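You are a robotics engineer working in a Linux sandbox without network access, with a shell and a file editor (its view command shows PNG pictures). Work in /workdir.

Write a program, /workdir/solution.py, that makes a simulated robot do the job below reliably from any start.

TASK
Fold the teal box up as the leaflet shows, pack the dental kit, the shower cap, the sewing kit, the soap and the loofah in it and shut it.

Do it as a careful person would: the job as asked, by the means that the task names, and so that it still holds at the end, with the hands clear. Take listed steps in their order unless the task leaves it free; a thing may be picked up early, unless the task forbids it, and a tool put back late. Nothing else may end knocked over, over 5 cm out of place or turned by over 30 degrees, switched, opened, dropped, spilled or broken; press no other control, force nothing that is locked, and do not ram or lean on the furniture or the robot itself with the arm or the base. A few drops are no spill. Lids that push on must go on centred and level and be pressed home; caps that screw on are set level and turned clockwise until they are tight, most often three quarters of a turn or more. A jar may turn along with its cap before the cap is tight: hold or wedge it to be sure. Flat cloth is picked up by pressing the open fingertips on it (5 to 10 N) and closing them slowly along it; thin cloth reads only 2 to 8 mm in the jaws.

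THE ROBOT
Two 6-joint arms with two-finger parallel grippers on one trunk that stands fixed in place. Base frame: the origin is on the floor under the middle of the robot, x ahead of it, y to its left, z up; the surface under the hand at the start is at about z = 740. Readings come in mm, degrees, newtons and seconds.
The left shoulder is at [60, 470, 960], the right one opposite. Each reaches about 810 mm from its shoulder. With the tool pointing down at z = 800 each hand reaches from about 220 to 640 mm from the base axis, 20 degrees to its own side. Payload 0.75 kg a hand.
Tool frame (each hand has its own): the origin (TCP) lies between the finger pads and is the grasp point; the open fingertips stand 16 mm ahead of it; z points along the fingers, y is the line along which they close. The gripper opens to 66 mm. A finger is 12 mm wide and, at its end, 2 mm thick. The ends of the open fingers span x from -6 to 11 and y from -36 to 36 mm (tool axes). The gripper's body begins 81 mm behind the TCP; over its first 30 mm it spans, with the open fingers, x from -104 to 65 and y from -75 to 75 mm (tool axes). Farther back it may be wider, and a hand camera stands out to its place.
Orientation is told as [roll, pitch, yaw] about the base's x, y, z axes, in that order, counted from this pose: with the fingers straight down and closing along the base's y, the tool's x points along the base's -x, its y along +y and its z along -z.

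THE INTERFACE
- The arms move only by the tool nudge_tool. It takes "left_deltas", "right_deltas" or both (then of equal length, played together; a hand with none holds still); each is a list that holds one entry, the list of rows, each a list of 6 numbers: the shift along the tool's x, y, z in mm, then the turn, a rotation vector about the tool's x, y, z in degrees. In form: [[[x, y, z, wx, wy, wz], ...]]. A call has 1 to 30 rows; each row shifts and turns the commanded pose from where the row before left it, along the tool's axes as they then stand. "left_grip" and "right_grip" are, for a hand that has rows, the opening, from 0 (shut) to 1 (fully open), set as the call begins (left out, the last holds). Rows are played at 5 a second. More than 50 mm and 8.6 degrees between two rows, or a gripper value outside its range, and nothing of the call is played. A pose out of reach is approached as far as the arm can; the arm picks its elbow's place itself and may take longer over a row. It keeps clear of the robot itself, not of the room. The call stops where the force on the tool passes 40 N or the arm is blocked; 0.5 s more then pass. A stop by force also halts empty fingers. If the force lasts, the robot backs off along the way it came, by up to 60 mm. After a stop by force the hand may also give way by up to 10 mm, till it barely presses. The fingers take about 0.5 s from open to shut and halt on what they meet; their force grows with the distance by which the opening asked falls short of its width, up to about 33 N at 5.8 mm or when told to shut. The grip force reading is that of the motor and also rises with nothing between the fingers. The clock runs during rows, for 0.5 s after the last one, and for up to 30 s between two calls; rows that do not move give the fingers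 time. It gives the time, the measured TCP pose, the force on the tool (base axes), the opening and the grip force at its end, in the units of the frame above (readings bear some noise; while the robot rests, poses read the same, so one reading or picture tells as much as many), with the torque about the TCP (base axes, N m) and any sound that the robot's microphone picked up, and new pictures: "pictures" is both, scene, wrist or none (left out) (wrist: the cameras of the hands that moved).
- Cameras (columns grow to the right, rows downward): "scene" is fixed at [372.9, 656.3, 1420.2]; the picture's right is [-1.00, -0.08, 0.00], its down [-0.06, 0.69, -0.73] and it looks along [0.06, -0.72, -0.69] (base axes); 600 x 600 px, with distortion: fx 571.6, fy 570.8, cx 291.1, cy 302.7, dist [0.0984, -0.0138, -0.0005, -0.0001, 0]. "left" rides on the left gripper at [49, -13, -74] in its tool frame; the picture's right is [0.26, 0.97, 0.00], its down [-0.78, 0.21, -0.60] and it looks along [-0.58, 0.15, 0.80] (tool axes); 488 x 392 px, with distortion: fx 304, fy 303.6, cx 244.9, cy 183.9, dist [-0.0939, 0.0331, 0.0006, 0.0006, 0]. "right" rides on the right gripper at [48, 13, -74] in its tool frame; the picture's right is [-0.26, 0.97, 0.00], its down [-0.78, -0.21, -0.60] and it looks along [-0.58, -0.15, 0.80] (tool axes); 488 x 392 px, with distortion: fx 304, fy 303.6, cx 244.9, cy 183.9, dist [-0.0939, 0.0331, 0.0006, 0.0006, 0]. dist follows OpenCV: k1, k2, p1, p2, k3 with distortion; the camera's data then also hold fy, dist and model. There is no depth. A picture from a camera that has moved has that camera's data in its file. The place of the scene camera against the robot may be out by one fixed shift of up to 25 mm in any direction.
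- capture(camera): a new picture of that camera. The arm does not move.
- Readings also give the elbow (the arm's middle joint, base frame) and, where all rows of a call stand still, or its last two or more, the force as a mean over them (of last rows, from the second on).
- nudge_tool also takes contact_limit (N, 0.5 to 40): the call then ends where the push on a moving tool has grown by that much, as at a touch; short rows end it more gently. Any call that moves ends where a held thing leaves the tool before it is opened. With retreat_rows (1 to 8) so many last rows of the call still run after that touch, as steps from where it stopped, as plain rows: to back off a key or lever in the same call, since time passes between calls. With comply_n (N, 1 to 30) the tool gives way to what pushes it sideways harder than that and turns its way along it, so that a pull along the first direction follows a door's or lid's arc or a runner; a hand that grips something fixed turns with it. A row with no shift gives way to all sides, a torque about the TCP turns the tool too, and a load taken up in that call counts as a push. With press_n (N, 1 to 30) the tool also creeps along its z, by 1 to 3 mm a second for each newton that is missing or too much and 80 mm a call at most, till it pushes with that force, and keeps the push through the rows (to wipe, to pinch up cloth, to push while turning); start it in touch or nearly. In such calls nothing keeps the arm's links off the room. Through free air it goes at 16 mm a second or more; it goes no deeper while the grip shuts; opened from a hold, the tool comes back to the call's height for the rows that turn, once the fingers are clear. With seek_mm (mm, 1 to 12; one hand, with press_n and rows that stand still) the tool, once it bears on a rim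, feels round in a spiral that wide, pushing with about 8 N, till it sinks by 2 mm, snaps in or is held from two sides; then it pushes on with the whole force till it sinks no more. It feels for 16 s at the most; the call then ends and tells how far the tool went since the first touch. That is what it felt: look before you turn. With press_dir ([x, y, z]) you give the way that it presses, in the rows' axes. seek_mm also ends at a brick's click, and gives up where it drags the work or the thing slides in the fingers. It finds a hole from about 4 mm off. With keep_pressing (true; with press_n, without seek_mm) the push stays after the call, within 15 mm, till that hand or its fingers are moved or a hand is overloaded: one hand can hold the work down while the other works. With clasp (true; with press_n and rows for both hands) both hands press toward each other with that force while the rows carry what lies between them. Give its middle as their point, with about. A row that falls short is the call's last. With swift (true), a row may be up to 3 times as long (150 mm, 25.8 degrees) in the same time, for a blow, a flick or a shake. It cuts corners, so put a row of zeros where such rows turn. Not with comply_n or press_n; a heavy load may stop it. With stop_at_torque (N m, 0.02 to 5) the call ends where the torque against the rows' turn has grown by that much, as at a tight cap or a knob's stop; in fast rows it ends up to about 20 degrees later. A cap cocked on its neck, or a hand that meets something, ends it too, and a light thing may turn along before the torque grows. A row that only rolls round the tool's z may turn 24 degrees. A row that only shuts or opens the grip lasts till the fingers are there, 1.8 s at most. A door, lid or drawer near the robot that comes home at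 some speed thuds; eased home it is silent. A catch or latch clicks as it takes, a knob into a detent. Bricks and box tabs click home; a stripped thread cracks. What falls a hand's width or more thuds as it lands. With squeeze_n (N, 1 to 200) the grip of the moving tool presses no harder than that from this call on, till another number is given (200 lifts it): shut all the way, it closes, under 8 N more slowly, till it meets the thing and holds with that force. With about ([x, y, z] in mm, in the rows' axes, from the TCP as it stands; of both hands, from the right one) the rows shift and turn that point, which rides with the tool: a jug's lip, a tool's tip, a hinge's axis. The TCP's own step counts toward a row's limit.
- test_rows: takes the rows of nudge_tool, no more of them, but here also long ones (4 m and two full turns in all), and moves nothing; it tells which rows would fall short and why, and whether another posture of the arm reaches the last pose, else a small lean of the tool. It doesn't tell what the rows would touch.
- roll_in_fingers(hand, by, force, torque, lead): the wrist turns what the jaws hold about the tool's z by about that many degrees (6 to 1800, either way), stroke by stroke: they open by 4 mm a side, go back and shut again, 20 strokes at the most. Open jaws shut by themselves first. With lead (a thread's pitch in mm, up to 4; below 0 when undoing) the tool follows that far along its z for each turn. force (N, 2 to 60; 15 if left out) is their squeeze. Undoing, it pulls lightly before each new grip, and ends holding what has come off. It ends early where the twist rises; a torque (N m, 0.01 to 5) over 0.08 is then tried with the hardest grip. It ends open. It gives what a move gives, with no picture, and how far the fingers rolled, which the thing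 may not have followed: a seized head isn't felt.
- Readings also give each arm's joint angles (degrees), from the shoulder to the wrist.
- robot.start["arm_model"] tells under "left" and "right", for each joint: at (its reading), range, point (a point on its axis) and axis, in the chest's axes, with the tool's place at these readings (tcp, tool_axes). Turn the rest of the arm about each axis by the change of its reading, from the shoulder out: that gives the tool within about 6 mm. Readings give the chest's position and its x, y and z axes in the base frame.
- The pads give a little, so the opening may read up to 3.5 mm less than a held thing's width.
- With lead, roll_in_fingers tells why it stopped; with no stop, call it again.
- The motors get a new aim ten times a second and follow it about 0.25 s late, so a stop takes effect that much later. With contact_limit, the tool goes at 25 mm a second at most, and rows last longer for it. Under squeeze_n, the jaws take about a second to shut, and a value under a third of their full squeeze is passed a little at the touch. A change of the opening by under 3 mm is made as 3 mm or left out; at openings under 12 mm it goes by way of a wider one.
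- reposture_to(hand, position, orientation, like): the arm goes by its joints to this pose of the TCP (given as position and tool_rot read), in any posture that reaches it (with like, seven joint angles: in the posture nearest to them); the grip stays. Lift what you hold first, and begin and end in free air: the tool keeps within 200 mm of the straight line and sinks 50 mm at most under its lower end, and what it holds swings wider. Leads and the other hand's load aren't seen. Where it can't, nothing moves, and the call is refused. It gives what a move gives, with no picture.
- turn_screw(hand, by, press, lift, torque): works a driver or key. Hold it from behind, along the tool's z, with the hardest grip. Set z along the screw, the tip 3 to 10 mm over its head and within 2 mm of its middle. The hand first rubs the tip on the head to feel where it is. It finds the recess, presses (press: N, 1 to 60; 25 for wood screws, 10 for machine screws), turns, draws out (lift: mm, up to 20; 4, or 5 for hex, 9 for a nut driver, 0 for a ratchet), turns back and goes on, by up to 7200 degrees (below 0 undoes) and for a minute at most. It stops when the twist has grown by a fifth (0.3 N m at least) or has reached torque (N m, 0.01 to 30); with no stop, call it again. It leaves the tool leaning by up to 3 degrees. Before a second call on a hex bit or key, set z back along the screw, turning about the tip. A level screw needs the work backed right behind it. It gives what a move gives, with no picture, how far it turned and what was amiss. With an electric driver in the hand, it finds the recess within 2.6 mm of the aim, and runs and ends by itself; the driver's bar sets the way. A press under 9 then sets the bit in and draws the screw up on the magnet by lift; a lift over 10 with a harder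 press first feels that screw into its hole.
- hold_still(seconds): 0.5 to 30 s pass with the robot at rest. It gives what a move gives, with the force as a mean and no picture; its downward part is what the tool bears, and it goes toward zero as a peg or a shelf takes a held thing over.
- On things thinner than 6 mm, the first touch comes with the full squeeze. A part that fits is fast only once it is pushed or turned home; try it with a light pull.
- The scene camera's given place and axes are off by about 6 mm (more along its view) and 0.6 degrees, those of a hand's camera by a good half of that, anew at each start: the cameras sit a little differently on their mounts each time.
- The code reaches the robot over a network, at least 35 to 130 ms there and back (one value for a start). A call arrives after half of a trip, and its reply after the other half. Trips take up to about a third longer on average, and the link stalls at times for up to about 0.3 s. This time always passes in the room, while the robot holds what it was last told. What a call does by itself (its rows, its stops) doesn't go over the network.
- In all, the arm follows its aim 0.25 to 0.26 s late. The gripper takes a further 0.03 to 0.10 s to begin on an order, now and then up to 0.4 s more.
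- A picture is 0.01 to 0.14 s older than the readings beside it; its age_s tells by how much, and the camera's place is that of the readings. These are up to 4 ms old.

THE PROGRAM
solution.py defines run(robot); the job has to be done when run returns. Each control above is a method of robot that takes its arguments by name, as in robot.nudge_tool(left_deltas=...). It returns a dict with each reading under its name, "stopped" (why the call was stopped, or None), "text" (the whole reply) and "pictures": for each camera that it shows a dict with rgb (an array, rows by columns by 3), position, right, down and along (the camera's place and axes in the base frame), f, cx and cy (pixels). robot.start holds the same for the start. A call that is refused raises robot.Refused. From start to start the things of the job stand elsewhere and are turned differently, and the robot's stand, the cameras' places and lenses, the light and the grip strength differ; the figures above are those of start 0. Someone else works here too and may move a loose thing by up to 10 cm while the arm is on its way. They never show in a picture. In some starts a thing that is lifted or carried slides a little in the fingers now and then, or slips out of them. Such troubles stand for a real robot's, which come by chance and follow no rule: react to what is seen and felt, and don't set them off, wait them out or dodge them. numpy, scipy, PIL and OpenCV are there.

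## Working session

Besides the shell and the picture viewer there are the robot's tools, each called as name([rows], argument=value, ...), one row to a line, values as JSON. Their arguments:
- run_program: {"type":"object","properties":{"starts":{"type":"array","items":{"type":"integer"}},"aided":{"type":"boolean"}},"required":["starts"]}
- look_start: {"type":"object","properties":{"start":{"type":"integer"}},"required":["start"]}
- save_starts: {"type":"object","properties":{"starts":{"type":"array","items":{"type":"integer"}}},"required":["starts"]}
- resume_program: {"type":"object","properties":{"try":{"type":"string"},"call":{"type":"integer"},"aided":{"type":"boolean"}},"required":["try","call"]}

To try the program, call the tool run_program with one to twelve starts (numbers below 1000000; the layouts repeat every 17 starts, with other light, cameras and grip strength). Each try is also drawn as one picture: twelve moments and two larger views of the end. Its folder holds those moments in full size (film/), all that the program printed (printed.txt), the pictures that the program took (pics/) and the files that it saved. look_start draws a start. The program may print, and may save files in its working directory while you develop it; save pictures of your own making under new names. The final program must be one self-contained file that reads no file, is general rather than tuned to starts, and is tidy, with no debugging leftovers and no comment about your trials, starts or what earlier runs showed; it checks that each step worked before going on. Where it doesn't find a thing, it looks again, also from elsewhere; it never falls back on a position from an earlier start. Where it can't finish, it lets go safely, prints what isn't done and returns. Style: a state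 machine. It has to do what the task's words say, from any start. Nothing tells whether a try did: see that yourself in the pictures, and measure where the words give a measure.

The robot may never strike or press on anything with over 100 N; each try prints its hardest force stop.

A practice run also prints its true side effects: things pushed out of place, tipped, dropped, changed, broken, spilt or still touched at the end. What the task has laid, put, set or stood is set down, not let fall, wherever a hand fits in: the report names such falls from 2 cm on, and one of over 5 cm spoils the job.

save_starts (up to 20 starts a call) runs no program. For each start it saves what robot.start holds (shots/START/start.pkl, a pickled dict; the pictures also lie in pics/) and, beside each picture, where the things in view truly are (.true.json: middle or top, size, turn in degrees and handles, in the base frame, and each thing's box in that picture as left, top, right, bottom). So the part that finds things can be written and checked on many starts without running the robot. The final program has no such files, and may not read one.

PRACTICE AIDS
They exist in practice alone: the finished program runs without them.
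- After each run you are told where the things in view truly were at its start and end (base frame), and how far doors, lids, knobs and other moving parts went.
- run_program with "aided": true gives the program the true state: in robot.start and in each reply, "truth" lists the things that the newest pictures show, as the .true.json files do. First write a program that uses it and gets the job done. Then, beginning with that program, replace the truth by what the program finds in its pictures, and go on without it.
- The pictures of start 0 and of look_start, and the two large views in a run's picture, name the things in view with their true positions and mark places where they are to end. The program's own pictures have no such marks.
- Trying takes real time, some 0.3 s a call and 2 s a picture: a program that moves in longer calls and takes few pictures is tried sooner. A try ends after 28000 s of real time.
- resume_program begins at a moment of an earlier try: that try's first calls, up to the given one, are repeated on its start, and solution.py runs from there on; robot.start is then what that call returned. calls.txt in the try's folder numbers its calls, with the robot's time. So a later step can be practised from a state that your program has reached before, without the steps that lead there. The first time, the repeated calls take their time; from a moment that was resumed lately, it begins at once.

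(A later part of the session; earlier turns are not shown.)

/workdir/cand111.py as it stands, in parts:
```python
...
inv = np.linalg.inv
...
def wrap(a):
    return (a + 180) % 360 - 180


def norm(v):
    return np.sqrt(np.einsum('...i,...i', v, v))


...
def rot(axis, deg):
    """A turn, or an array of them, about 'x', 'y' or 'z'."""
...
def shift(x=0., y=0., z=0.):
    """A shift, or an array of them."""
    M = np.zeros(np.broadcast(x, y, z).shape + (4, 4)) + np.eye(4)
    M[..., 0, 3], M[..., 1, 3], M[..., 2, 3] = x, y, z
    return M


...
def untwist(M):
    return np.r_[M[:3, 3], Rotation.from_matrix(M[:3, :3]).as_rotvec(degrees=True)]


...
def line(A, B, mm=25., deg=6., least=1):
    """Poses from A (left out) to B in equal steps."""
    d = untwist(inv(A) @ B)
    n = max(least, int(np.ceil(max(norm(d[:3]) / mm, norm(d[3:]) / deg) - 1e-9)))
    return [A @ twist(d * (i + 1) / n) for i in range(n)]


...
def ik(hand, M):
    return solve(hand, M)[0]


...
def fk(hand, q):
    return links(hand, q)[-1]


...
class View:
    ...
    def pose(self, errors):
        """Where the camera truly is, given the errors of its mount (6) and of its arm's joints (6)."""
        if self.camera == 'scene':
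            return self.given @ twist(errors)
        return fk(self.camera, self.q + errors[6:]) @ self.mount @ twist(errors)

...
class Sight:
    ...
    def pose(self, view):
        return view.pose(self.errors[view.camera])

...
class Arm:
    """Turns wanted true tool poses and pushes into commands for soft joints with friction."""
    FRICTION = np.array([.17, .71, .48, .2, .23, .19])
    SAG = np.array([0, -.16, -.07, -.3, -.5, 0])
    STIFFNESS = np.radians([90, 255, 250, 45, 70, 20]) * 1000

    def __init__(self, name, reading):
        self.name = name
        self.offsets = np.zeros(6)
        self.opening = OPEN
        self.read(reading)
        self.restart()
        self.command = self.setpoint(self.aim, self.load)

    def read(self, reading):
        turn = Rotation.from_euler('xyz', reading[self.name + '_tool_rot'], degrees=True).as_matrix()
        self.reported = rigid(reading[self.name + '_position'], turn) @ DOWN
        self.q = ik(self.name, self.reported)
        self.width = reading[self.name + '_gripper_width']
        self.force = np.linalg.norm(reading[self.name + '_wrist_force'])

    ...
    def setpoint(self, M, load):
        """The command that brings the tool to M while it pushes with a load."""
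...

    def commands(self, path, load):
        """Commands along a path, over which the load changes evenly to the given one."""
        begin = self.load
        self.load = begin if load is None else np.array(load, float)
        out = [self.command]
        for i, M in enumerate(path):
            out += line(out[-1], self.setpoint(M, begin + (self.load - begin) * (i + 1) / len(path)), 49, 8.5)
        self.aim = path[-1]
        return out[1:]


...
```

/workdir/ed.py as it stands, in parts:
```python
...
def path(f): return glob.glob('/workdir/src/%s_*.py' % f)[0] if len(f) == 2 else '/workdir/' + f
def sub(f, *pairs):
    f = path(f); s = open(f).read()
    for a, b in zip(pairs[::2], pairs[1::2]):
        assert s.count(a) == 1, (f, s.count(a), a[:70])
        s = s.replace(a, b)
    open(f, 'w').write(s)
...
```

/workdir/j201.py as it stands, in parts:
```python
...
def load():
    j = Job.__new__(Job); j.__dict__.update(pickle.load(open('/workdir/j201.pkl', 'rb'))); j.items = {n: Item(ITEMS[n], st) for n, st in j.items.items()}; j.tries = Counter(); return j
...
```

```bash
cd /workdir && python3 - <<'E'
import pickle
s = pickle.load(open('/workdir/shots/3/start.pkl','rb'))
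for h in ('left','right'):
    m = s['arm_model'][h]
    print(m['range'], m['axis'])
E
grep -h "reach" runs/*/printed.txt | sort | uniq -c | sort -rn | head; echo; grep -c "out of reach" runs/1[01]?_start*/printed.txt | grep -v ":0"; echo; grep -ho "joint [0-9] at its end\|too far[a-z ]*\|would touch[a-z ]*" runs/*/out.txt 2>/dev/null | sort | uniq -c; cat dream.py | head -120
```

```text
[[-175.0, 175.0], [-104.0, 70.0], [0.0, 0.0], [2.0, 178.0], [-175.0, 175.0], [-105.0, 126.0], [-175.0, 175.0]] [[0.0, 0.0, -1.0], [0.8016, 0.5979, 0.0], [0.0, 0.0, 0.0], [0.8016, 0.5979, 0.0], [-0.5979, 0.8016, 0.005], [0.8016, 0.5979, -0.0012], [0.0125, -0.0147, 0.9998]]
[[-175.0, 175.0], [-104.0, 70.0], [0.0, 0.0], [2.0, 178.0], [-175.0, 175.0], [-105.0, 126.0], [-175.0, 175.0]] [[0.0, 0.0, 1.0], [-0.7751, 0.6318, 0.0], [0.0, 0.0, 0.0], [-0.7751, 0.6318, 0.0], [0.6317, 0.775, 0.0156], [-0.7751, 0.6318, 0.0007], [-0.0103, -0.0116, -0.9999]]
     19 Trouble: out of reach
      6 The left hand is held up: out of reach
      4 every row is in reach
      3 prog.Blocked: out of reach
      3     raise Blocked(reply['stopped'] or 'out of reach')
      2 core.Blocked: reach
      2     if m[0] < -10: raise Blocked('reach')
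      1 right_back_ear: out of reach
      1 right: out of reach
      1 left hand would fall short: row 9 (row 9: joint 5 at its end (1 is at the shoulder); short by 15.0 mm and 0.0 degrees; no clear posture reaches the last pose from here; it does with the tool turned by [-25.0, 0.0, 17.0] degrees about the base axes)

runs/103_start148/printed.txt:2
runs/104_start152/printed.txt:2
runs/105_start255013/printed.txt:1
runs/111_start207/printed.txt:22
runs/112_start207/printed.txt:1

     20 joint 2 at its end
      1 joint 5 at its end
"""The state machine on a kinematic robot with ideal perception and ideal folds."""
import os, sys, time, pickle, traceback
import prog
from prog import *
from fake import Fake
from world import BOX as BX, BOARD as BD, LEAF, desk
np.set_printoptions(precision=0, suppress=True, linewidth=200)
Room.missteps = 0
SCATTER = float(os.environ.get('SCATTER', 1))
LAY = pickle.load(open('layouts.pkl', 'rb'))
Arm.setpoint = lambda s, M, load: fk(s.name, ik(s.name, M) - s.offsets)
Hands.capture = lambda s, *c: (setattr(s.robot, 'pics', s.robot.pics + len(c)), [])[1]
Sight.fit = lambda s, shape, views, state, *a: (state, 0, 999)
Sight.follow = lambda s, shape, views, state, *a: (state.copy(), 0, 999)
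Sight.agreement = lambda s, shape, views, states: np.zeros(len(states))
class Robot(Fake):
    pics = 0
    def nudge_tool(s, **k):
        r = super().nudge_tool(**k)
        for h in HANDS:
            if k.get(h + '_grip') == 0:
                s.w[h] = 2.5
                if k.get('squeeze_n') == ITEM_SQUEEZE:
                    it = min(s.job.items.values(), key=lambda i: norm(i.state[:3] - s.job.hands.arm[h].aim[:3, 3]))
                    s.w[h] = it.shape.size[int(abs(stand(it.state)[:3, 1] @ s.cmd[h][:3, 1]) > .7)] - 2
            s.low = min(getattr(s, 'low', 99), reach(h, s.cmd[h], 0))
            if reach(h, s.cmd[h], 0) < 8: s.job.say('LOW%.0f' % reach(h, s.cmd[h], 0))
        s.clicks = 1
        return dict(s.reply(), text='click')
class Dream(Job):
    def survey(s):
        rng = np.random.default_rng(s.n); s.offs = {h: rng.uniform(-1, 1, 6) * [1.4, .3, .4, 2.7, 3.3, 3.5] * (s.n > 16) for h in HANDS}
        for h in HANDS: s.hands.arm[h].offsets = s.offs[h]; s.hands.arm[h].aim = s.hands.arm[h].pose()
        n = s.n % 17; s.box = BOX.state(x=BX[n][0], y=BX[n][1], yaw=BX[n][2]); s.board = BOARD.state(x=BD[n][0], y=BD[n][1], yaw=BD[n][2])
        for name, shape in ITEMS.items():
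            t = LAY[n][1].get(name)
            if t: s.items[name] = Item(shape, shape.state(x=t['centre'][0], y=t['centre'][1], z=748, yaw=t['yaw']))
            else: s.done.add(name); s.say('NO ' + name)
        s.room = Room(desk(n), np.array([*LEAF[n][:2], TABLE, LEAF[n][2]]), s.offs); s.refresh_room(); s.board_home = s.board.copy()
        return s.choose
    def choose(s):
        if set(sum(STAGES, [])) <= s.done and not getattr(s, 'kept', 0):
            s.kept = 1; st = s.state; s.state = s.step = s.plan = None; pickle.dump(s, open('/workdir/dreams/%d.pkl' % s.n, 'wb')); s.state = st
        return super().choose()
    def say(s, t): s.log.append(t)
    def push_board(s, goal, tol): s.say('board%s' % (goal[:2] - s.board[:2])); r = super().push_board(goal, tol); s.say('left%.0f' % r); return r
    def slide_along(s, paths, press, push, *a):
        super().slide_along(paths, press, push, *a)
        for hand, path in paths.items(): s.say('%s:%s%.0f' % ('drag' if press > 5 else 'push' if len(paths) < 2 else 'CLASP', hand[0], np.degrees(np.arccos(-path[0][2, 2] * .99999))))
        if len(paths) == 2:
            M = path[-1] @ inv(path[0]); new = s.board.copy(); new[:3] = apply(M, s.board[:3]); new[3] += atand(M[1, 0], M[0, 0]); new[[0, 1, 3]] += s.rng.normal(0, [4, 4, 2]) * SCATTER; s.items = s.imagine(s.box, new).items; s.board = new
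        elif press == 3:
            p, q = apply(path[[0, -1]], [MID])[:, 0]; new = s.board.copy(); v = unit(q - p); cof = np.r_[s.rng.normal(0, 22, 2), 0] * SCATTER
            for _ in range(int(norm(q - p))):
                p = p + v
                if (abs(apply(inv(stand(new)), p))[:2] < BOARD.size[:2] / 2 + 5).all():
                    r = (p - apply(stand(new), cof))[:2]; w = (r[0] * v[1] - r[1] * v[0]) / (r @ r + 7500); e = (new[:3] - p)[:2]
                    new[:2] += v[:2] + w * np.array([-e[1], e[0]]); new[3] += np.degrees(w)
            new[:2] += v[:2] * s.rng.uniform(-5, 12) * SCATTER
            s.items = s.imagine(s.box, new).items; s.board = new
        if press == 3: s.say('@%s' % (s.board - s.board_home)[[0, 1, 3]])
    def move_box(s):
        r = super().move_box(); s.say('->%s' % s.box[[0, 1, 3, 4]]); return r
    def set_out(s):
        r = super().set_out(); s.say('=>%s' % s.box[[0, 1, 3]]); return r
    def fold(s):
        s.say('%s:%s%.0f' % (''.join(w[0] for w in s.step.name.split('_')), s.plan.hand[0].upper(), s.plan.margin)); return super().fold()
    def stray(s, n, old, way):
        rng = s.drop; shape, st = s.items[n]; s.drop = None
        for _ in range(3000):
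            a = rng.uniform(0, 360); base = st if not way.direct else old + rng.uniform() * (st - old)
            new = np.r_[base[:2] + rng.uniform(20, 100) * np.array([cosd(a), sind(a)]), TABLE, base[3] + rng.uniform(-30, 30), 0]; P = apply(stand(new), outline_points(shape))
            if gap((P, 0), s.blocks(n)) > 2 and s.room.inside(new[:3]) > 20 and new[0] > 180 and not BOARD.bears(s.board, new[:3]) and not BOX.covers(BOX.frames(s.box), new[:3] + [0, 0, -3], np.array([[0, 0, 500.]])).any() and gap((P * [1, 1, 0] + [0, 0, 742], 0), s.blocks(n)) > 1:
                s.items[n] = Item(shape, new); s.say('STRAY %s %s' % (n[:2], new[[0, 1, 3]])); break
    def dislodge(s):
        s.say('DISLODGE'); s.state = None; pickle.dump(s, open('/tmp/dis_%s.pkl' % s.tag, 'wb')); return super().dislodge()
    def put(s, n, way):
        old = s.items[n].state; s.put2(n, way)
        if getattr(s, 'drop', None) and (not way.direct or s.drop.uniform() < 1 / len(s.unpacked())): s.stray(n, old, way)
    def put2(s, n, way):
        super().put(n, way); s.say(n[:2] + ':' + way.hand[0] + '%.0f' % np.degrees(np.arccos(-way.grip[2, 2] * .99999)) + ('' if in_box(s.items[n], s.box, 4) else '~'))
    def pinch_along(s, hand, *a): s.say(hand[0] + '>'); super().pinch_along(hand, *a)
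    def stand_off(s, *a): r = super().stand_off(*a); s.say('OFF%s' % (r and s.box[[0, 1, 3]])); return r
    def look_at_box(s, *a, **k):
        s.place_box(s.box + np.r_[s.rng.normal(0, [2, 2, 0, .6]), 0 * s.box[4:]] * SCATTER); super().look_at_box(*a, **k)
    def recover(s, t): s.say('TROUBLE(%s)' % t); return super().recover(t)
if __name__ == '__main__':
    import io, contextlib
    for arg in sys.argv[1:]:
        n = int(arg.split('start')[-1].split(':')[0].split('m')[0])
        r = Robot(n % 17); t = time.time(); j = Dream(r); r.job = j; j.n = n; j.log = []
        if ':' in arg:
            d = pickle.load(open('/workdir/runs/%s/job%s.pkl' % tuple(arg.split(':')), 'rb')); hands = d.pop('hands'); j.__dict__.update(d); j.kept = 1; j.tries = Counter(); j.state = j.choose
            j.items = {k: Item(ITEMS[k], s) for k, s in j.items.items()}
            for h in HANDS: j.hands.arm[h].offsets = hands.arm[h].offsets; j.hands.arm[h].aim = j.hands.arm[h].pose()
        elif os.environ.get('PACK') or 'm' in arg:
            j = pickle.load(open('/workdir/dreams/%d.pkl' % n, 'rb')); r = j.hands.robot; j.state = j.choose; j.log = []
            for k, v in Dream(Robot(0)).__dict__.items(): j.__dict__.setdefault(k, v)
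            j.items = {k: Item(ITEMS[k], s.state) for k, s in j.items.items()}
        if 'm' in arg and not os.environ.get('DROP'):
            rng = np.random.default_rng([n, int(arg.split('m')[1])])
            while True:
                name = list(j.items)[rng.integers(len(j.items))]; shape, st = j.items[name]; a = rng.uniform(0, 360)
                new = st + np.r_[rng.uniform(30, 100) * np.array([cosd(a), sind(a)]), 0, rng.uniform(-20, 20), 0]
                if BOARD.bears(j.board, new[:3]) and gap((apply(stand(new), outline_points(shape)), 0), j.item_blocks(name)) > 3: break
            j.items[name] = Item(shape, new); j.say('MOVED %s %s' % (name[:2], (new - st)[:2]))
        if os.environ.get('DROP'):
            j.drop = np.random.default_rng(list(arg.encode()))
        n = j.tag = arg; j.rng = np.random.default_rng(list(arg.encode()))
        try:
            with contextlib.redirect_stdout(io.StringIO()): j.run()
        except Exception: traceback.print_exc()
        print(n, ' '.join(j.log).replace('. ', ' ').replace('.]', ']').replace('  ', ' '), '| DONE' if 'shut' in j.done else '| FAIL', 'sim %.0f calls %d pics %d cpu %.0f low %.0f' % (r.t, r.calls // 2, r.pics, time.time() - t, r.low), flush=True)
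```

```bash
cd /workdir && python3 - <<'E'
from ed import *
sub('p4', '''        for i, M in enumerate(path):
            out += line(out[-1], self.setpoint(M, begin + (self.load - begin) * (i + 1) / len(path)), 49, 8.5)
        self.aim = path[-1]
''', '''        for i, M in enumerate(path):
            self.aim = self.within_roll(M)
            out += line(out[-1], self.setpoint(self.aim, begin + (self.load - begin) * (i + 1) / len(path)), 49, 8.5)
''')
sub('p4', '''    def commands(self, path, load):
''', '''    def within_roll(self, M):
        """M, rolled back about the fingers where the wrist would come to its end."""
        roll = self.last[5] + wrap((ik(self.name, shift(*self.bias) @ M) - self.offsets - self.last)[5])
        return M @ rot('z', np.clip(roll, -self.ROLL, self.ROLL) - roll)

    def commands(self, path, load):
''')
sub('p4', '''    STIFFNESS = np.radians([90, 255, 250, 45, 70, 20]) * 1000
''', '''    STIFFNESS = np.radians([90, 255, 250, 45, 70, 20]) * 1000
    ROLL = 171
''')
E
./build.sh; diff prog.py cand111.py; grep -n "def wrap" -A3 prog.py
python3 - <<'E'
s = open('/workdir/dream.py').read()
s = s.replace("Arm.setpoint = lambda s, M, load: fk(s.name, ik(s.name, M) - s.offsets)", """def _sp(s, M, load): s.last = ik(s.name, M) - s.offsets; return fk(s.name, s.last)
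Arm.setpoint = _sp
_wr = Arm.within_roll
def wr(s, M):
    N = _wr(s, M); d = norm(untwist(inv(M) @ N))
    if d > .01: print('ROLLED', s.name, '%.1f' % d, [f.name for f in traceback.extract_stack()[-7:-2]], file=sys.stderr)
    return N
Arm.within_roll = wr""")
open('/workdir/dream.py', 'w').write(s)
E
cat fake.py | head -40
cat > t2.py <<'E'
from prog import *
np.set_printoptions(precision=1, suppress=True, linewidth=200)
rd = dict(left_position=[420.7, 193.8, 760.], left_tool_rot=[36.0, -2.3, -146.7], left_gripper_width=0, left_wrist_force=[0,0,0])
a = Arm('left', rd); a.offsets = np.array([-1.2,  0.1, -0.2,  1.7, -1.2,  0.7]); a.aim = a.pose(); print(a.q)
for C in a.commands(line(a.aim, shift(z=130) @ a.aim, 15), None): print(C[:3, 3], ik('left', C))
print(ik('left', a.aim))
E
python3 t2.py
```

```text
671d670
<     ROLL = 171
732,736d730
<     def within_roll(self, M):
<         """M, rolled back about the fingers where the wrist would come to its end."""
<         roll = self.last[5] + wrap((ik(self.name, shift(*self.bias) @ M) - self.offsets - self.last)[5])
<         return M @ rot('z', np.clip(roll, -self.ROLL, self.ROLL) - roll)
< 
743,744c737,738
<             self.aim = self.within_roll(M)
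<             out += line(out[-1], self.setpoint(self.aim, begin + (self.load - begin) * (i + 1) / len(path)), 49, 8.5)
---
>             out += line(out[-1], self.setpoint(M, begin + (self.load - begin) * (i + 1) / len(path)), 49, 8.5)
>         self.aim = path[-1]
57:def wrap(a):
58-    return (a + 180) % 360 - 180
59-
60-
"""Kinematic stand-in for the robot: no pictures after the start."""
import prog, pickle, numpy as np
from prog import *
class Fake:
    class Refused(Exception): pass
    def __init__(s, n):
        s.start = pickle.load(open(f'/workdir/shots/{n % 17}/start.pkl', 'rb')); s.t = 0; s.calls = 0
        s.cmd = {h: Arm(h, s.start).reported for h in HANDS}; s.w = {h: 66. for h in HANDS}; s.trace = []
    def reply(s):
        s.calls += 1; r = dict(s.start, pictures={}, text='', stopped=None, time=s.t)
        for h, M in s.cmd.items():
            r[h + '_position'] = M[:3, 3].tolist(); r[h + '_tool_rot'] = Rotation.from_matrix((M @ DOWN)[:3, :3]).as_euler('xyz', degrees=True).tolist(); r[h + '_gripper_width'] = s.w[h]
        return r
    def capture(s, camera): return s.reply()
    def reposture_to(s, **k): return s.reply()
    def nudge_tool(s, **k):
        for h in HANDS:
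            for row in k.get(h + '_deltas', [[]])[0]:
                assert norm(np.array(row[:3])) <= 50 and norm(np.array(row[3:])) <= 8.6
                s.cmd[h] = s.cmd[h] @ twist(np.array(row)); n = len(k[h + '_deltas'][0])
            if h + '_grip' in k: s.w[h] = 66 * k[h + '_grip']
        s.t += .2 * n + .6
        return s.reply()
if __name__ == '__main__':
    import time
    for n in range(17):
        r = Fake(n); t = time.time()
        try: prog.run(r)
        except Failed as e: print(e)
        print(n, 'sim %.0f calls %d cpu %.1f' % (r.t, r.calls, time.time() - t))
[ -30.1   31.2  120.6 -102.9   17.5 -145.5]
[422.5 192.9 785.2] [ -30.1   27.   121.2  -95.2   17.1 -153.5]
[421.7 193.2 799.2] [ -30.1   24.6  121.4  -87.3   17.  -161.8]
[419.8 192.5 813.5] [ -30.1   22.2  121.4  -79.2   17.8 -170.2]
[424.7 189.7 832.3] [ -30.1   19.9  120.3  -71.5   18.5 -171.2]
[424.  190.2 846.4] [ -30.1   17.7  120.1  -64.2   19.5 -171.2]
[423.3 190.8 860.6] [ -30.1   15.6  119.7  -57.8   20.7 -171.2]
[422.7 191.2 874.8] [ -30.1   13.5  119.1  -52.1   22.2 -171.2]
[422.1 191.7 889.1] [ -30.1   11.6  118.5  -47.2   24.  -171.2]
[421.6 192.1 903.4] [ -30.1    9.8  117.7  -43.    25.9 -171.2]
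[ -31.3   11.4  118.1  -41.5   24.5 -170.3]
```

```bash
cd /workdir && export OMP_NUM_THREADS=1 OPENBLAS_NUM_THREADS=1 && (timeout 560 python3 dream.py 17 18 19 20 21 22 23 24 25 > /tmp/d1.txt 2>&1 & timeout 560 python3 dream.py 26 27 28 29 30 31 32 33 > /tmp/d2.txt 2>&1; wait); cat /tmp/d1.txt /tmp/d2.txt | sed 's/^\([0-9]*\) .*|/\1 |/' | uniq -c | cut -c1-160
```

```text
      1 17 | DONE sim 732 calls 398 pics 163 cpu 258 low 18
      1 18 | DONE sim 771 calls 414 pics 173 cpu 294 low 7
      1 26 | DONE sim 893 calls 483 pics 211 cpu 293 low 13
```

```bash
cd /workdir && pkill -f dream.py; cp prog.py cand113.py && cp prog.py solution.py && rm -rf src_113 && cp -r src src_113 && python3 -m pyflakes solution.py
```

```text
python3.13: No module named pyflakes
```

run_program(starts=[207,204,205,206,208,211,214,215])

```text
start 207: the program ran to its end; ended at 1089 s after 629 calls; force stops 2, the hardest at 40 N; side effects: none; picture: runs/113_start207/film.png
truly, at the start (base frame, mm): teal box middle [317.0, 129.0, 741.0], turned 52.0 degrees; dental kit middle [612.0, -200.0, 758.0], turned -136.0 degrees; teal box inside top [316.0, 130.0, 743.0], turned 52.0 degrees; shower cap middle [589.0, -108.0, 758.0], turned -136.0 degrees; sewing kit middle [520.0, -175.0, 756.0], turned -136.0 degrees; soap middle [527.0, -45.0, 757.0], turned -136.0 degrees; loofah middle [459.0, -112.0, 759.0], turned -136.0 degrees; teal box front wall middle [406.0, 60.0, 741.0], turned to -0.0 degrees (shut 90.0, open 0.0); teal box wall top middle [429.0, 42.0, 741.0], turned to -0.0 degrees (shut 90.0, open 0.0); teal box back wall middle [228.0, 198.0, 741.0], turned to -0.0 degrees (shut 90.0, open 0.0); teal box left side middle [239.0,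 28.0, 741.0], turned to 0.0 degrees (shut 90.0, open 0.0); teal box right side middle [395.0, 229.0, 741.0], turned to 0.0 degrees (shut 90.0, open 0.0); teal box inner wall middle [451.0, 25.0, 741.0], turned to -0.0 degrees (shut 90.0, open 0.0); teal box left front ear middle [328.0, -41.0, 741.0], turned to -0.0 degrees (shut 90.0, open 0.0); teal box right front ear middle [484.0, 160.0, 741.0], turned to -0.0 degrees (shut 90.0, open 0.0); teal box left back ear middle [151.0, 97.0, 741.0], turned to 0.0 degrees (shut 90.0, open 0.0)
truly, at the end (base frame, mm): teal box middle [325.0, 47.0, 742.0], turned -20.0 degrees; teal box inside top [326.0, 49.0, 743.0], turned -20.0 degrees; welcome box leaflet middle [608.0, 360.0, 873.0], turned -41.0 degrees; sundries board middle [547.0, -134.0, 744.0], turned -136.0 degrees; teal box back wall middle [355.0, 129.0, 767.0], turned to 87.6 degrees (shut 90.0, open 0.0)
truly, parts that move: teal box front wall turns from 90 (shut) to 0 (open) degrees: -0 at the start, -3.2 to 90.5 on the way, 89.5 at the end; teal box wall top turns from 90 (shut) to 0 (open) degrees: -0 at the start, -0.4 to 129.7 on the way, 95 at the end; teal box back wall turns from 90 (shut) to 0 (open) degrees: -0 at the start, -0.7 to 91.4 on the way, 87.6 at the end; teal box left side turns from 90 (shut) to 0 (open) degrees: 0 at the start, 0 to 160.3 on the way, 89.8 at the end; teal box right side turns from 90 (shut) to 0 (open) degrees: 0 at the start, 0 to 161.4 on the way, 89.9 at the end; teal box inner wall turns from 90 (shut) to 0 (open) degrees: -0 at the start, -0 to 108.9 on the way, 84.1 at the end; teal box left front ear turns from 90 (shut) to 0 (open) degrees: -0 at the start, -76.1 to 155.3 on the way, 89.6 at the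 end; teal box right front ear turns from 90 (shut) to 0 (open) degrees: -0 at the start, -78.9 to 158.4 on the way, 89.6 at the end
The box is folded, packed and shut.

start 204: the program ran to its end; ended at 1117 s after 624 calls; force stops 0; side effects: none; picture: runs/113_start204/film.png
truly, at the start (base frame, mm): teal box middle [330.0, 3.0, 741.0], turned -4.0 degrees; dental kit middle [268.0, -315.0, 758.0], turned 85.0 degrees; teal box inside top [330.0, 5.0, 743.0], turned -4.0 degrees; shower cap middle [346.0, -369.0, 758.0], turned 85.0 degrees; sewing kit middle [353.0, -274.0, 756.0], turned 85.0 degrees; soap middle [433.0, -376.0, 757.0], turned 85.0 degrees; loofah middle [441.0, -281.0, 759.0], turned 85.0 degrees; teal box left side middle [203.0, 12.0, 741.0], turned to 0.0 degrees (shut 90.0, open 0.0); teal box front wall middle [322.0, -109.0, 741.0], turned to -0.0 degrees (shut 90.0, open 0.0); teal box left front ear middle [195.0, -100.0, 741.0], turned to -0.0 degrees (shut 90.0, open 0.0); teal box wall top middle [320.0, -138.0, 741.0], turned to -0.0 degrees (shut 90.0, open 0.0); teal box back wall middle [338.0, 115.0, 741.0], turned to -0.0 degrees (shut 90.0, open 0.0); teal box inner wall middle [318.0, -166.0, 741.0], turned to -0.0 degrees (shut 90.0, open 0.0); teal box left back ear middle [212.0, 123.0, 741.0], turned to 0.0 degrees (shut 90.0, open 0.0); teal box right side middle [457.0, -6.0, 741.0], turned to 0.0 degrees (shut 90.0, open 0.0); teal box right front ear middle [449.0, -119.0, 741.0], turned to -0.0 degrees (shut 90.0, open 0.0)
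truly, at the end (base frame, mm): sundries board middle [359.0, -322.0, 744.0], turned 85.0 degrees; teal box left back ear middle [295.0, 119.0, 767.0], turned to 89.5 degrees (shut 90.0, open 0.0); teal box back wall middle [366.0, 104.0, 767.0], turned to 87.6 degrees (shut 90.0, open 0.0)
truly, parts that move: teal box left side turns from 90 (shut) to 0 (open) degrees: 0 at the start, 0 to 152.8 on the way, 89.9 at the end; teal box front wall turns from 90 (shut) to 0 (open) degrees: -0 at the start, -0 to 90.5 on the way, 89.5 at the end; teal box left front ear turns from 90 (shut) to 0 (open) degrees: -0 at the start, -42.2 to 162.7 on the way, 89.6 at the end; teal box wall top turns from 90 (shut) to 0 (open) degrees: -0 at the start, -0 to 121.8 on the way, 95 at the end; teal box back wall turns from 90 (shut) to 0 (open) degrees: -0 at the start, -0.8 to 90.9 on the way, 87.6 at the end; teal box inner wall turns from 90 (shut) to 0 (open) degrees: -0 at the start, -0 to 101.6 on the way, 84.2 at the end; teal box left back ear turns from 90 (shut) to 0 (open) degrees: 0 at the start, -42.5 to 162.7 on the way, 89.5 at the end; teal box right side turns from 90 (shut) to 0 (open) degrees: 0 at the start, 0 to 160.6 on the way, 90.6 at the end
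The box is folded, packed and shut.

start 205: the program ran to its end; ended at 1141 s after 645 calls; force stops 0; side effects: none; picture: runs/113_start205/film.png
truly, at the start (base frame, mm): teal box middle [349.0, 67.0, 741.0], turned -27.0 degrees; dental kit middle [275.0, -440.0, 758.0], turned 158.0 degrees; teal box inside top [350.0, 69.0, 743.0], turned -27.0 degrees; shower cap middle [350.0, -382.0, 758.0], turned 158.0 degrees; sewing kit middle [261.0, -346.0, 756.0], turned 158.0 degrees; soap middle [383.0, -300.0, 757.0], turned 158.0 degrees; loofah middle [293.0, -265.0, 759.0], turned 158.0 degrees; teal box front wall middle [299.0, -33.0, 741.0], turned to -0.0 degrees (shut 90.0, open 0.0); teal box wall top middle [286.0, -59.0, 741.0], turned to -0.0 degrees (shut 90.0, open 0.0); teal box inner wall middle [273.0, -85.0, 741.0], turned to -0.0 degrees (shut 90.0, open 0.0); teal box left front ear middle [185.0, 23.0, 741.0], turned to -0.0 degrees (shut 90.0, open 0.0); teal box right front ear middle [412.0, -90.0, 741.0], turned to -0.0 degrees (shut 90.0, open 0.0); teal box left side middle [235.0, 124.0, 741.0], turned to 0.0 degrees (shut 90.0, open 0.0); sundries board middle [309.0, -355.0, 744.0], turned 158.0 degrees; teal box right side middle [463.0, 10.0, 741.0], turned to 0.0 degrees (shut 90.0, open 0.0); teal box back wall middle [400.0, 167.0, 741.0], turned to -0.0 degrees (shut 90.0, open 0.0)
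truly, at the end (base frame, mm): teal box middle [326.0, 18.0, 742.0], turned -8.0 degrees; sundries board middle [309.0, -355.0, 744.0], turned 158.0 degrees; teal box back wall middle [338.0, 105.0, 767.0], turned to 87.6 degrees (shut 90.0, open 0.0)
truly, parts that move: teal box front wall turns from 90 (shut) to 0 (open) degrees: -0 at the start, -0.4 to 90.5 on the way, 89.5 at the end; teal box wall top turns from 90 (shut) to 0 (open) degrees: -0 at the start, -0.2 to 123.4 on the way, 95 at the end; teal box inner wall turns from 90 (shut) to 0 (open) degrees: -0 at the start, -0 to 109.1 on the way, 84.2 at the end; teal box left front ear turns from 90 (shut) to 0 (open) degrees: -0 at the start, -77.3 to 163.3 on the way, 89.6 at the end; teal box right front ear turns from 90 (shut) to 0 (open) degrees: -0 at the start, -77.1 to 160.2 on the way, 89.6 at the end; teal box left side turns from 90 (shut) to 0 (open) degrees: 0 at the start, 0 to 160.6 on the way, 90.1 at the end; teal box right side turns from 90 (shut) to 0 (open) degrees: 0 at the start, 0 to 160.6 on the way, 89.8 at the end; teal box back wall turns from 90 (shut) to 0 (open) degrees: -0 at the start, -0.6 to 91.4 on the way, 87.6 at the end
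The box is folded, packed and shut.

start 206: the program ran to its end; ended at 1190 s after 714 calls; force stops 1, the hardest at 41 N; side effects: none; picture: runs/113_start206/film.png
truly, at the start (base frame, mm): teal box middle [274.0, 194.0, 741.0], turned 43.0 degrees; dental kit middle [569.0, 12.0, 758.0], turned -25.0 degrees; teal box inside top [273.0, 196.0, 743.0], turned 43.0 degrees; shower cap middle [490.0, -42.0, 758.0], turned -25.0 degrees; sewing kit middle [577.0, -83.0, 756.0], turned -25.0 degrees; soap middle [453.0, -122.0, 757.0], turned -25.0 degrees; loofah middle [540.0, -162.0, 759.0], turned -25.0 degrees; teal box front wall middle [350.0, 112.0, 741.0], turned to -0.0 degrees (shut 90.0, open 0.0); teal box wall top middle [370.0, 90.0, 741.0], turned to -0.0 degrees (shut 90.0, open 0.0); teal box inner wall middle [389.0, 70.0, 741.0], turned to -0.0 degrees (shut 90.0, open 0.0); teal box left front ear middle [257.0, 25.0, 741.0], turned to -0.0 degrees (shut 90.0, open 0.0); teal box right front ear middle [444.0, 198.0, 741.0], turned to -0.0 degrees (shut 90.0, open 0.0); teal box left side middle [181.0, 108.0, 741.0], turned to 0.0 degrees (shut 90.0, open 0.0); teal box right side middle [368.0, 280.0, 741.0], turned to 0.0 degrees (shut 90.0, open 0.0); teal box back wall middle [198.0, 277.0, 741.0], turned to -0.0 degrees (shut 90.0, open 0.0); teal box right back ear middle [292.0, 363.0, 741.0], turned to 0.0 degrees (shut 90.0, open 0.0)
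truly, at the end (base frame, mm): teal box middle [323.0, 48.0, 742.0], turned -9.0 degrees; welcome box leaflet middle [549.0, 446.0, 873.0], turned -56.0 degrees; teal box back wall middle [337.0, 135.0, 767.0], turned to 87.5 degrees (shut 90.0, open 0.0); teal box right back ear middle [408.0, 120.0, 767.0], turned to 89.5 degrees (shut 90.0, open 0.0)
truly, parts that move: teal box front wall turns from 90 (shut) to 0 (open) degrees: -0 at the start, -1.8 to 90.5 on the way, 89.5 at the end; teal box wall top turns from 90 (shut) to 0 (open) degrees: -0 at the start, -0.3 to 131 on the way, 95 at the end; teal box inner wall turns from 90 (shut) to 0 (open) degrees: -0 at the start, -0 to 109 on the way, 84.2 at the end; teal box left front ear turns from 90 (shut) to 0 (open) degrees: -0 at the start, -77.9 to 161.3 on the way, 89.6 at the end; teal box right front ear turns from 90 (shut) to 0 (open) degrees: -0 at the start, -78.4 to 160.5 on the way, 89.6 at the end; teal box left side turns from 90 (shut) to 0 (open) degrees: 0 at the start, 0 to 160.8 on the way, 89.8 at the end; teal box right side turns from 90 (shut) to 0 (open) degrees: 0 at the start, 0 to 161.2 on the way, 89.8 at the end; teal box back wall turns from 90 (shut) to 0 (open) degrees: -0 at the start, -1 to 91.4 on the way, 87.5 at the end
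The box is folded, packed and shut.

start 208: the program ran to its end; ended at 1107 s after 608 calls; force stops 0; side effects: none; picture: runs/113_start208/film.png
truly, at the start (base frame, mm): teal box middle [421.0, 94.0, 741.0], turned 26.0 degrees; dental kit middle [503.0, -210.0, 758.0], turned -2.0 degrees; teal box inside top [420.0, 96.0, 743.0], turned 26.0 degrees; shower cap middle [453.0, -291.0, 758.0], turned -2.0 degrees; sewing kit middle [549.0, -294.0, 756.0], turned -2.0 degrees; soap middle [451.0, -379.0, 757.0], turned -2.0 degrees; loofah middle [547.0, -382.0, 759.0], turned -2.0 degrees; sundries board middle [501.0, -302.0, 744.0], turned -2.0 degrees; teal box left side middle [307.0, 37.0, 741.0], turned to 0.0 degrees (shut 90.0, open 0.0); teal box left front ear middle [357.0, -63.0, 741.0], turned to -0.0 degrees (shut 90.0, open 0.0); teal box left back ear middle [257.0, 137.0, 741.0], turned to 0.0 degrees (shut 90.0, open 0.0); teal box inner wall middle [496.0, -58.0, 741.0], turned to -0.0 degrees (shut 90.0, open 0.0); teal box front wall middle [471.0, -6.0, 741.0], turned to -0.0 degrees (shut 90.0, open 0.0); teal box back wall middle [371.0, 195.0, 741.0], turned to -0.0 degrees (shut 90.0, open 0.0); teal box wall top middle [484.0, -32.0, 741.0], turned to -0.0 degrees (shut 90.0, open 0.0); teal box left lid wing middle [217.0, 241.0, 741.0], turned to 0.0 degrees (shut 90.0, open 0.0)
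truly, at the end (base frame, mm): sundries board middle [501.0, -302.0, 744.0], turned -2.0 degrees; teal box wall top middle [308.0, 128.0, 792.0], turned to 94.9 degrees (shut 90.0, open 0.0); teal box left side middle [440.0, 122.0, 767.0], turned to 90.1 degrees (shut 90.0, open 0.0); teal box front wall middle [306.0, 131.0, 767.0], turned to 89.5 degrees (shut 90.0, open 0.0); teal box inner wall middle [311.0, 125.0, 767.0], turned to 84.4 degrees (shut 90.0, open 0.0); teal box lid flap middle [313.0, 121.0, 767.0], turned to 85.6 degrees (shut 90.0, open 0.0)
truly, parts that move: teal box left side turns from 90 (shut) to 0 (open) degrees: 0 at the start, 0 to 158.5 on the way, 90.1 at the end; teal box left front ear turns from 90 (shut) to 0 (open) degrees: -0 at the start, -70.4 to 156.3 on the way, 89.6 at the end; teal box left back ear turns from 90 (shut) to 0 (open) degrees: 0 at the start, -70.3 to 158.7 on the way, 88.3 at the end; teal box inner wall turns from 90 (shut) to 0 (open) degrees: -0 at the start, -0 to 108.6 on the way, 84.4 at the end; teal box front wall turns from 90 (shut) to 0 (open) degrees: -0 at the start, -0.5 to 90.5 on the way, 89.5 at the end; teal box back wall turns from 90 (shut) to 0 (open) degrees: -0 at the start, -0.9 to 90.7 on the way, 87.7 at the end; teal box wall top turns from 90 (shut) to 0 (open) degrees: -0 at the start, -0.1 to 131.5 on the way, 94.9 at the end; teal box left lid wing turns from 90 (shut) to 0 (open) degrees: 0 at the start, 0 to 172 on the way, 96.6 at the end
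The box is folded, packed and shut.

start 211: the program ran to its end; ended at 1244 s after 684 calls; force stops 1, the hardest at 54 N; side effects: none; picture: runs/113_start211/film.png
truly, at the start (base frame, mm): teal box middle [379.0, 50.0, 741.0], turned 11.0 degrees; dental kit middle [334.0, -380.0, 758.0], turned 101.0 degrees; teal box inside top [379.0, 52.0, 743.0], turned 11.0 degrees; shower cap middle [424.0, -411.0, 758.0], turned 101.0 degrees; sewing kit middle [406.0, -317.0, 756.0], turned 101.0 degrees; soap middle [510.0, -395.0, 757.0], turned 101.0 degrees; loofah middle [492.0, -301.0, 759.0], turned 101.0 degrees; teal box left side middle [255.0, 25.0, 741.0], turned to 0.0 degrees (shut 90.0, open 0.0); sundries board middle [425.0, -362.0, 744.0], turned 101.0 degrees; teal box left front ear middle [277.0, -85.0, 741.0], turned to -0.0 degrees (shut 90.0, open 0.0); teal box front wall middle [402.0, -60.0, 741.0], turned to -0.0 degrees (shut 90.0, open 0.0); teal box left back ear middle [233.0, 134.0, 741.0], turned to 0.0 degrees (shut 90.0, open 0.0); teal box wall top middle [407.0, -88.0, 741.0], turned to -0.0 degrees (shut 90.0, open 0.0); teal box back wall middle [357.0, 160.0, 741.0], turned to -0.0 degrees (shut 90.0, open 0.0); teal box inner wall middle [413.0, -116.0, 741.0], turned to -0.0 degrees (shut 90.0, open 0.0); teal box right side middle [504.0, 75.0, 741.0], turned to 0.0 degrees (shut 90.0, open 0.0)
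truly, at the end (base frame, mm): sundries board middle [425.0, -362.0, 744.0], turned 101.0 degrees; teal box wall top middle [344.0, 110.0, 792.0], turned to 95.0 degrees (shut 90.0, open 0.0); teal box front wall middle [342.0, 113.0, 767.0], turned to 89.5 degrees (shut 90.0, open 0.0); teal box inner wall middle [346.0, 107.0, 767.0], turned to 84.2 degrees (shut 90.0, open 0.0); teal box lid flap middle [348.0, 103.0, 767.0], turned to 85.9 degrees (shut 90.0, open 0.0)
truly, parts that move: teal box left side turns from 90 (shut) to 0 (open) degrees: 0 at the start, 0 to 160.5 on the way, 89.8 at the end; teal box left front ear turns from 90 (shut) to 0 (open) degrees: -0 at the start, -38.3 to 160.8 on the way, 89.6 at the end; teal box front wall turns from 90 (shut) to 0 (open) degrees: -0 at the start, -0 to 90.6 on the way, 89.5 at the end; teal box left back ear turns from 90 (shut) to 0 (open) degrees: 0 at the start, -76.4 to 154.9 on the way, 87 at the end; teal box wall top turns from 90 (shut) to 0 (open) degrees: -0 at the start, -0 to 123 on the way, 95 at the end; teal box back wall turns from 90 (shut) to 0 (open) degrees: -0 at the start, -0.9 to 91.3 on the way, 87.7 at the end; teal box inner wall turns from 90 (shut) to 0 (open) degrees: -0 at the start, -0 to 104.4 on the way, 84.2 at the end; teal box right side turns from 90 (shut) to 0 (open) degrees: 0 at the start, 0 to 160.3 on the way, 89.8 at the end
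Trouble: stopped in row 4 (right hand): the force on the tool passed its limit at 54 N (the readings are from after the stop); the commanded pose is now the measured one
Trouble: the soap has slipped out
The box is folded, packed and shut.

start 214: the program ran to its end; ended at 1397 s after 798 calls; force stops 1, the hardest at 47 N; side effects: none; picture: runs/113_start214/film.png
truly, at the start (base frame, mm): teal box middle [301.0, 294.0, 741.0], turned 48.0 degrees; dental kit middle [532.0, 27.0, 758.0], turned 31.0 degrees; teal box inside top [300.0, 295.0, 743.0], turned 48.0 degrees; shower cap middle [532.0, -68.0, 758.0], turned 31.0 degrees; sewing kit middle [615.0, -19.0, 756.0], turned 31.0 degrees; soap middle [577.0, -144.0, 757.0], turned 31.0 degrees; loofah middle [659.0, -95.0, 759.0], turned 31.0 degrees; teal box front wall middle [385.0, 219.0, 741.0], turned to -0.0 degrees (shut 90.0, open 0.0); teal box wall top middle [407.0, 200.0, 741.0], turned to -0.0 degrees (shut 90.0, open 0.0); teal box inner wall middle [428.0, 181.0, 741.0], turned to -0.0 degrees (shut 90.0, open 0.0); teal box left front ear middle [301.0, 124.0, 741.0], turned to -0.0 degrees (shut 90.0, open 0.0); teal box left side middle [217.0, 199.0, 741.0], turned to 0.0 degrees (shut 90.0, open 0.0); teal box right front ear middle [470.0, 314.0, 741.0], turned to -0.0 degrees (shut 90.0, open 0.0); teal box right side middle [386.0, 389.0, 741.0], turned to 0.0 degrees (shut 90.0, open 0.0); sundries board middle [578.0, -52.0, 744.0], turned 31.0 degrees; teal box back wall middle [217.0, 368.0, 741.0], turned to -0.0 degrees (shut 90.0, open 0.0)
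truly, at the end (base frame, mm): teal box middle [352.0, 154.0, 742.0], turned -57.0 degrees; welcome box leaflet middle [701.0, 473.0, 873.0], turned -29.0 degrees; teal box left lid wing middle [304.0, 235.0, 773.0], turned to 96.7 degrees (shut 90.0, open 0.0); teal box left side middle [297.0, 239.0, 767.0], turned to 89.9 degrees (shut 90.0, open 0.0); teal box back wall middle [426.0, 202.0, 767.0], turned to 87.5 degrees (shut 90.0, open 0.0); teal box lid middle [358.0, 158.0, 792.0], turned to 92.5 degrees (shut 90.0, open 0.0); teal box wall top middle [283.0, 108.0, 792.0], turned to 94.9 degrees (shut 90.0, open 0.0); teal box lid flap middle [290.0, 113.0, 771.0], turned to 87.2 degrees (shut 90.0, open 0.0); teal box inner wall middle [286.0, 110.0, 767.0], turned to 84.3 degrees (shut 90.0, open 0.0); teal box front wall middle [280.0, 106.0, 767.0], turned to 89.5 degrees (shut 90.0, open 0.0)
truly, parts that move: teal box front wall turns from 90 (shut) to 0 (open) degrees: -0 at the start, -0 to 90.5 on the way, 89.5 at the end; teal box wall top turns from 90 (shut) to 0 (open) degrees: -0 at the start, -0 to 123.5 on the way, 94.9 at the end; teal box inner wall turns from 90 (shut) to 0 (open) degrees: -0 at the start, -0 to 100.9 on the way, 84.3 at the end; teal box left front ear turns from 90 (shut) to 0 (open) degrees: -0 at the start, -43.1 to 164.1 on the way, 89.6 at the end; teal box left side turns from 90 (shut) to 0 (open) degrees: 0 at the start, 0 to 153.1 on the way, 89.9 at the end; teal box right front ear turns from 90 (shut) to 0 (open) degrees: -0 at the start, -30.2 to 159.4 on the way, 89.6 at the end; teal box right side turns from 90 (shut) to 0 (open) degrees: 0 at the start, 0 to 150 on the way, 89.8 at the end; teal box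 back wall turns from 90 (shut) to 0 (open) degrees: -0 at the start, -2.5 to 91.3 on the way, 87.5 at the end
The box is folded, packed and shut.

start 215: the program ran to its end; ended at 1143 s after 643 calls; force stops 1, the hardest at 40 N; side effects: none; picture: runs/113_start215/film.png
truly, at the start (base frame, mm): teal box middle [308.0, 230.0, 741.0], turned 29.0 degrees; dental kit middle [623.0, -179.0, 758.0], turned -139.0 degrees; teal box inside top [308.0, 232.0, 743.0], turned 29.0 degrees; shower cap middle [607.0, -85.0, 758.0], turned -139.0 degrees; sewing kit middle [534.0, -148.0, 756.0], turned -139.0 degrees; soap middle [549.0, -19.0, 757.0], turned -139.0 degrees; loofah middle [476.0, -81.0, 759.0], turned -139.0 degrees; teal box front wall middle [363.0, 132.0, 741.0], turned to -0.0 degrees (shut 90.0, open 0.0); teal box wall top middle [376.0, 107.0, 741.0], turned to -0.0 degrees (shut 90.0, open 0.0); teal box inner wall middle [390.0, 82.0, 741.0], turned to -0.0 degrees (shut 90.0, open 0.0); teal box left front ear middle [251.0, 71.0, 741.0], turned to -0.0 degrees (shut 90.0, open 0.0); teal box left side middle [197.0, 169.0, 741.0], turned to 0.0 degrees (shut 90.0, open 0.0); teal box right front ear middle [474.0, 193.0, 741.0], turned to -0.0 degrees (shut 90.0, open 0.0); teal box right side middle [420.0, 292.0, 741.0], turned to 0.0 degrees (shut 90.0, open 0.0); teal box back wall middle [254.0, 329.0, 741.0], turned to -0.0 degrees (shut 90.0, open 0.0); teal box right back ear middle [366.0, 389.0, 741.0], turned to 0.0 degrees (shut 90.0, open 0.0)
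truly, at the end (base frame, mm): teal box middle [321.0, 82.0, 742.0], turned -16.0 degrees; welcome box leaflet middle [665.0, 389.0, 873.0], turned -52.0 degrees; teal box back wall middle [345.0, 166.0, 767.0], turned to 87.5 degrees (shut 90.0, open 0.0); teal box lid middle [323.0, 89.0, 792.0], turned to 92.5 degrees (shut 90.0, open 0.0); teal box left lid wing middle [231.0, 111.0, 773.0], turned to 96.8 degrees (shut 90.0, open 0.0)
truly, parts that move: teal box front wall turns from 90 (shut) to 0 (open) degrees: -0 at the start, -0 to 90.5 on the way, 89.5 at the end; teal box wall top turns from 90 (shut) to 0 (open) degrees: -0 at the start, -0 to 130.6 on the way, 95 at the end; teal box inner wall turns from 90 (shut) to 0 (open) degrees: -0 at the start, -0 to 101.1 on the way, 84.1 at the end; teal box left front ear turns from 90 (shut) to 0 (open) degrees: -0 at the start, -77.6 to 161.3 on the way, 89.6 at the end; teal box left side turns from 90 (shut) to 0 (open) degrees: 0 at the start, 0 to 161 on the way, 89.9 at the end; teal box right front ear turns from 90 (shut) to 0 (open) degrees: -0 at the start, -78.3 to 156.4 on the way, 89.6 at the end; teal box right side turns from 90 (shut) to 0 (open) degrees: 0 at the start, 0 to 161 on the way, 89.8 at the end; teal box back wall turns from 90 (shut) to 0 (open) degrees: -0 at the start, -0.6 to 91.4 on the way, 87.5 at the end
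The box is folded, packed and shut.
```

```bash
cd /workdir && python3 ends.py 113; cat ends.py
```

```text
"""per run: the view with most item colours among the last pictures before the shut, and the end view"""
import sys, glob, numpy as np
from PIL import Image, ImageDraw
tiles = []
for d in sorted(glob.glob('runs/%s_*' % sys.argv[1])):
    F = sorted(glob.glob(d + '/pics/*.png'), key=lambda f: int(f.split('/')[-1].split('_')[0]))
    def score(f):
        h, s, v = np.array(Image.open(f).convert('HSV')).astype(int).transpose(2, 0, 1)
        return sum(min(((abs((h - c + 128) % 256 - 128) < 8) & (s > 70) & (v > 60)).sum(), 500) for c in (155, 246, 191, 73))
    wrist = [f for f in F[-3:] if 'scene' not in f]
    def teal(f):
        h, s, v = np.array(Image.open(f).convert('HSV')).astype(int).transpose(2, 0, 1); return ((abs(h - 128) < 14) & (s > 70)).sum()
    for f in (max(F[-16:-3], key=score), max(wrist, key=teal)):
        i = Image.open(f).convert('RGB'); i.thumbnail((366, 294)); ImageDraw.Draw(i).text((4, 4), d[9:] + ' ' + f.split('/')[-1], fill=(255, 255, 0)); tiles.append(i)
W = Image.new('RGB', (366 * 4, 294 * ((len(tiles) + 3) // 4)))
for k, i in enumerate(tiles): W.paste(i, (k % 4 * 366, k // 4 * 294))
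W.save('v/a.png')
```

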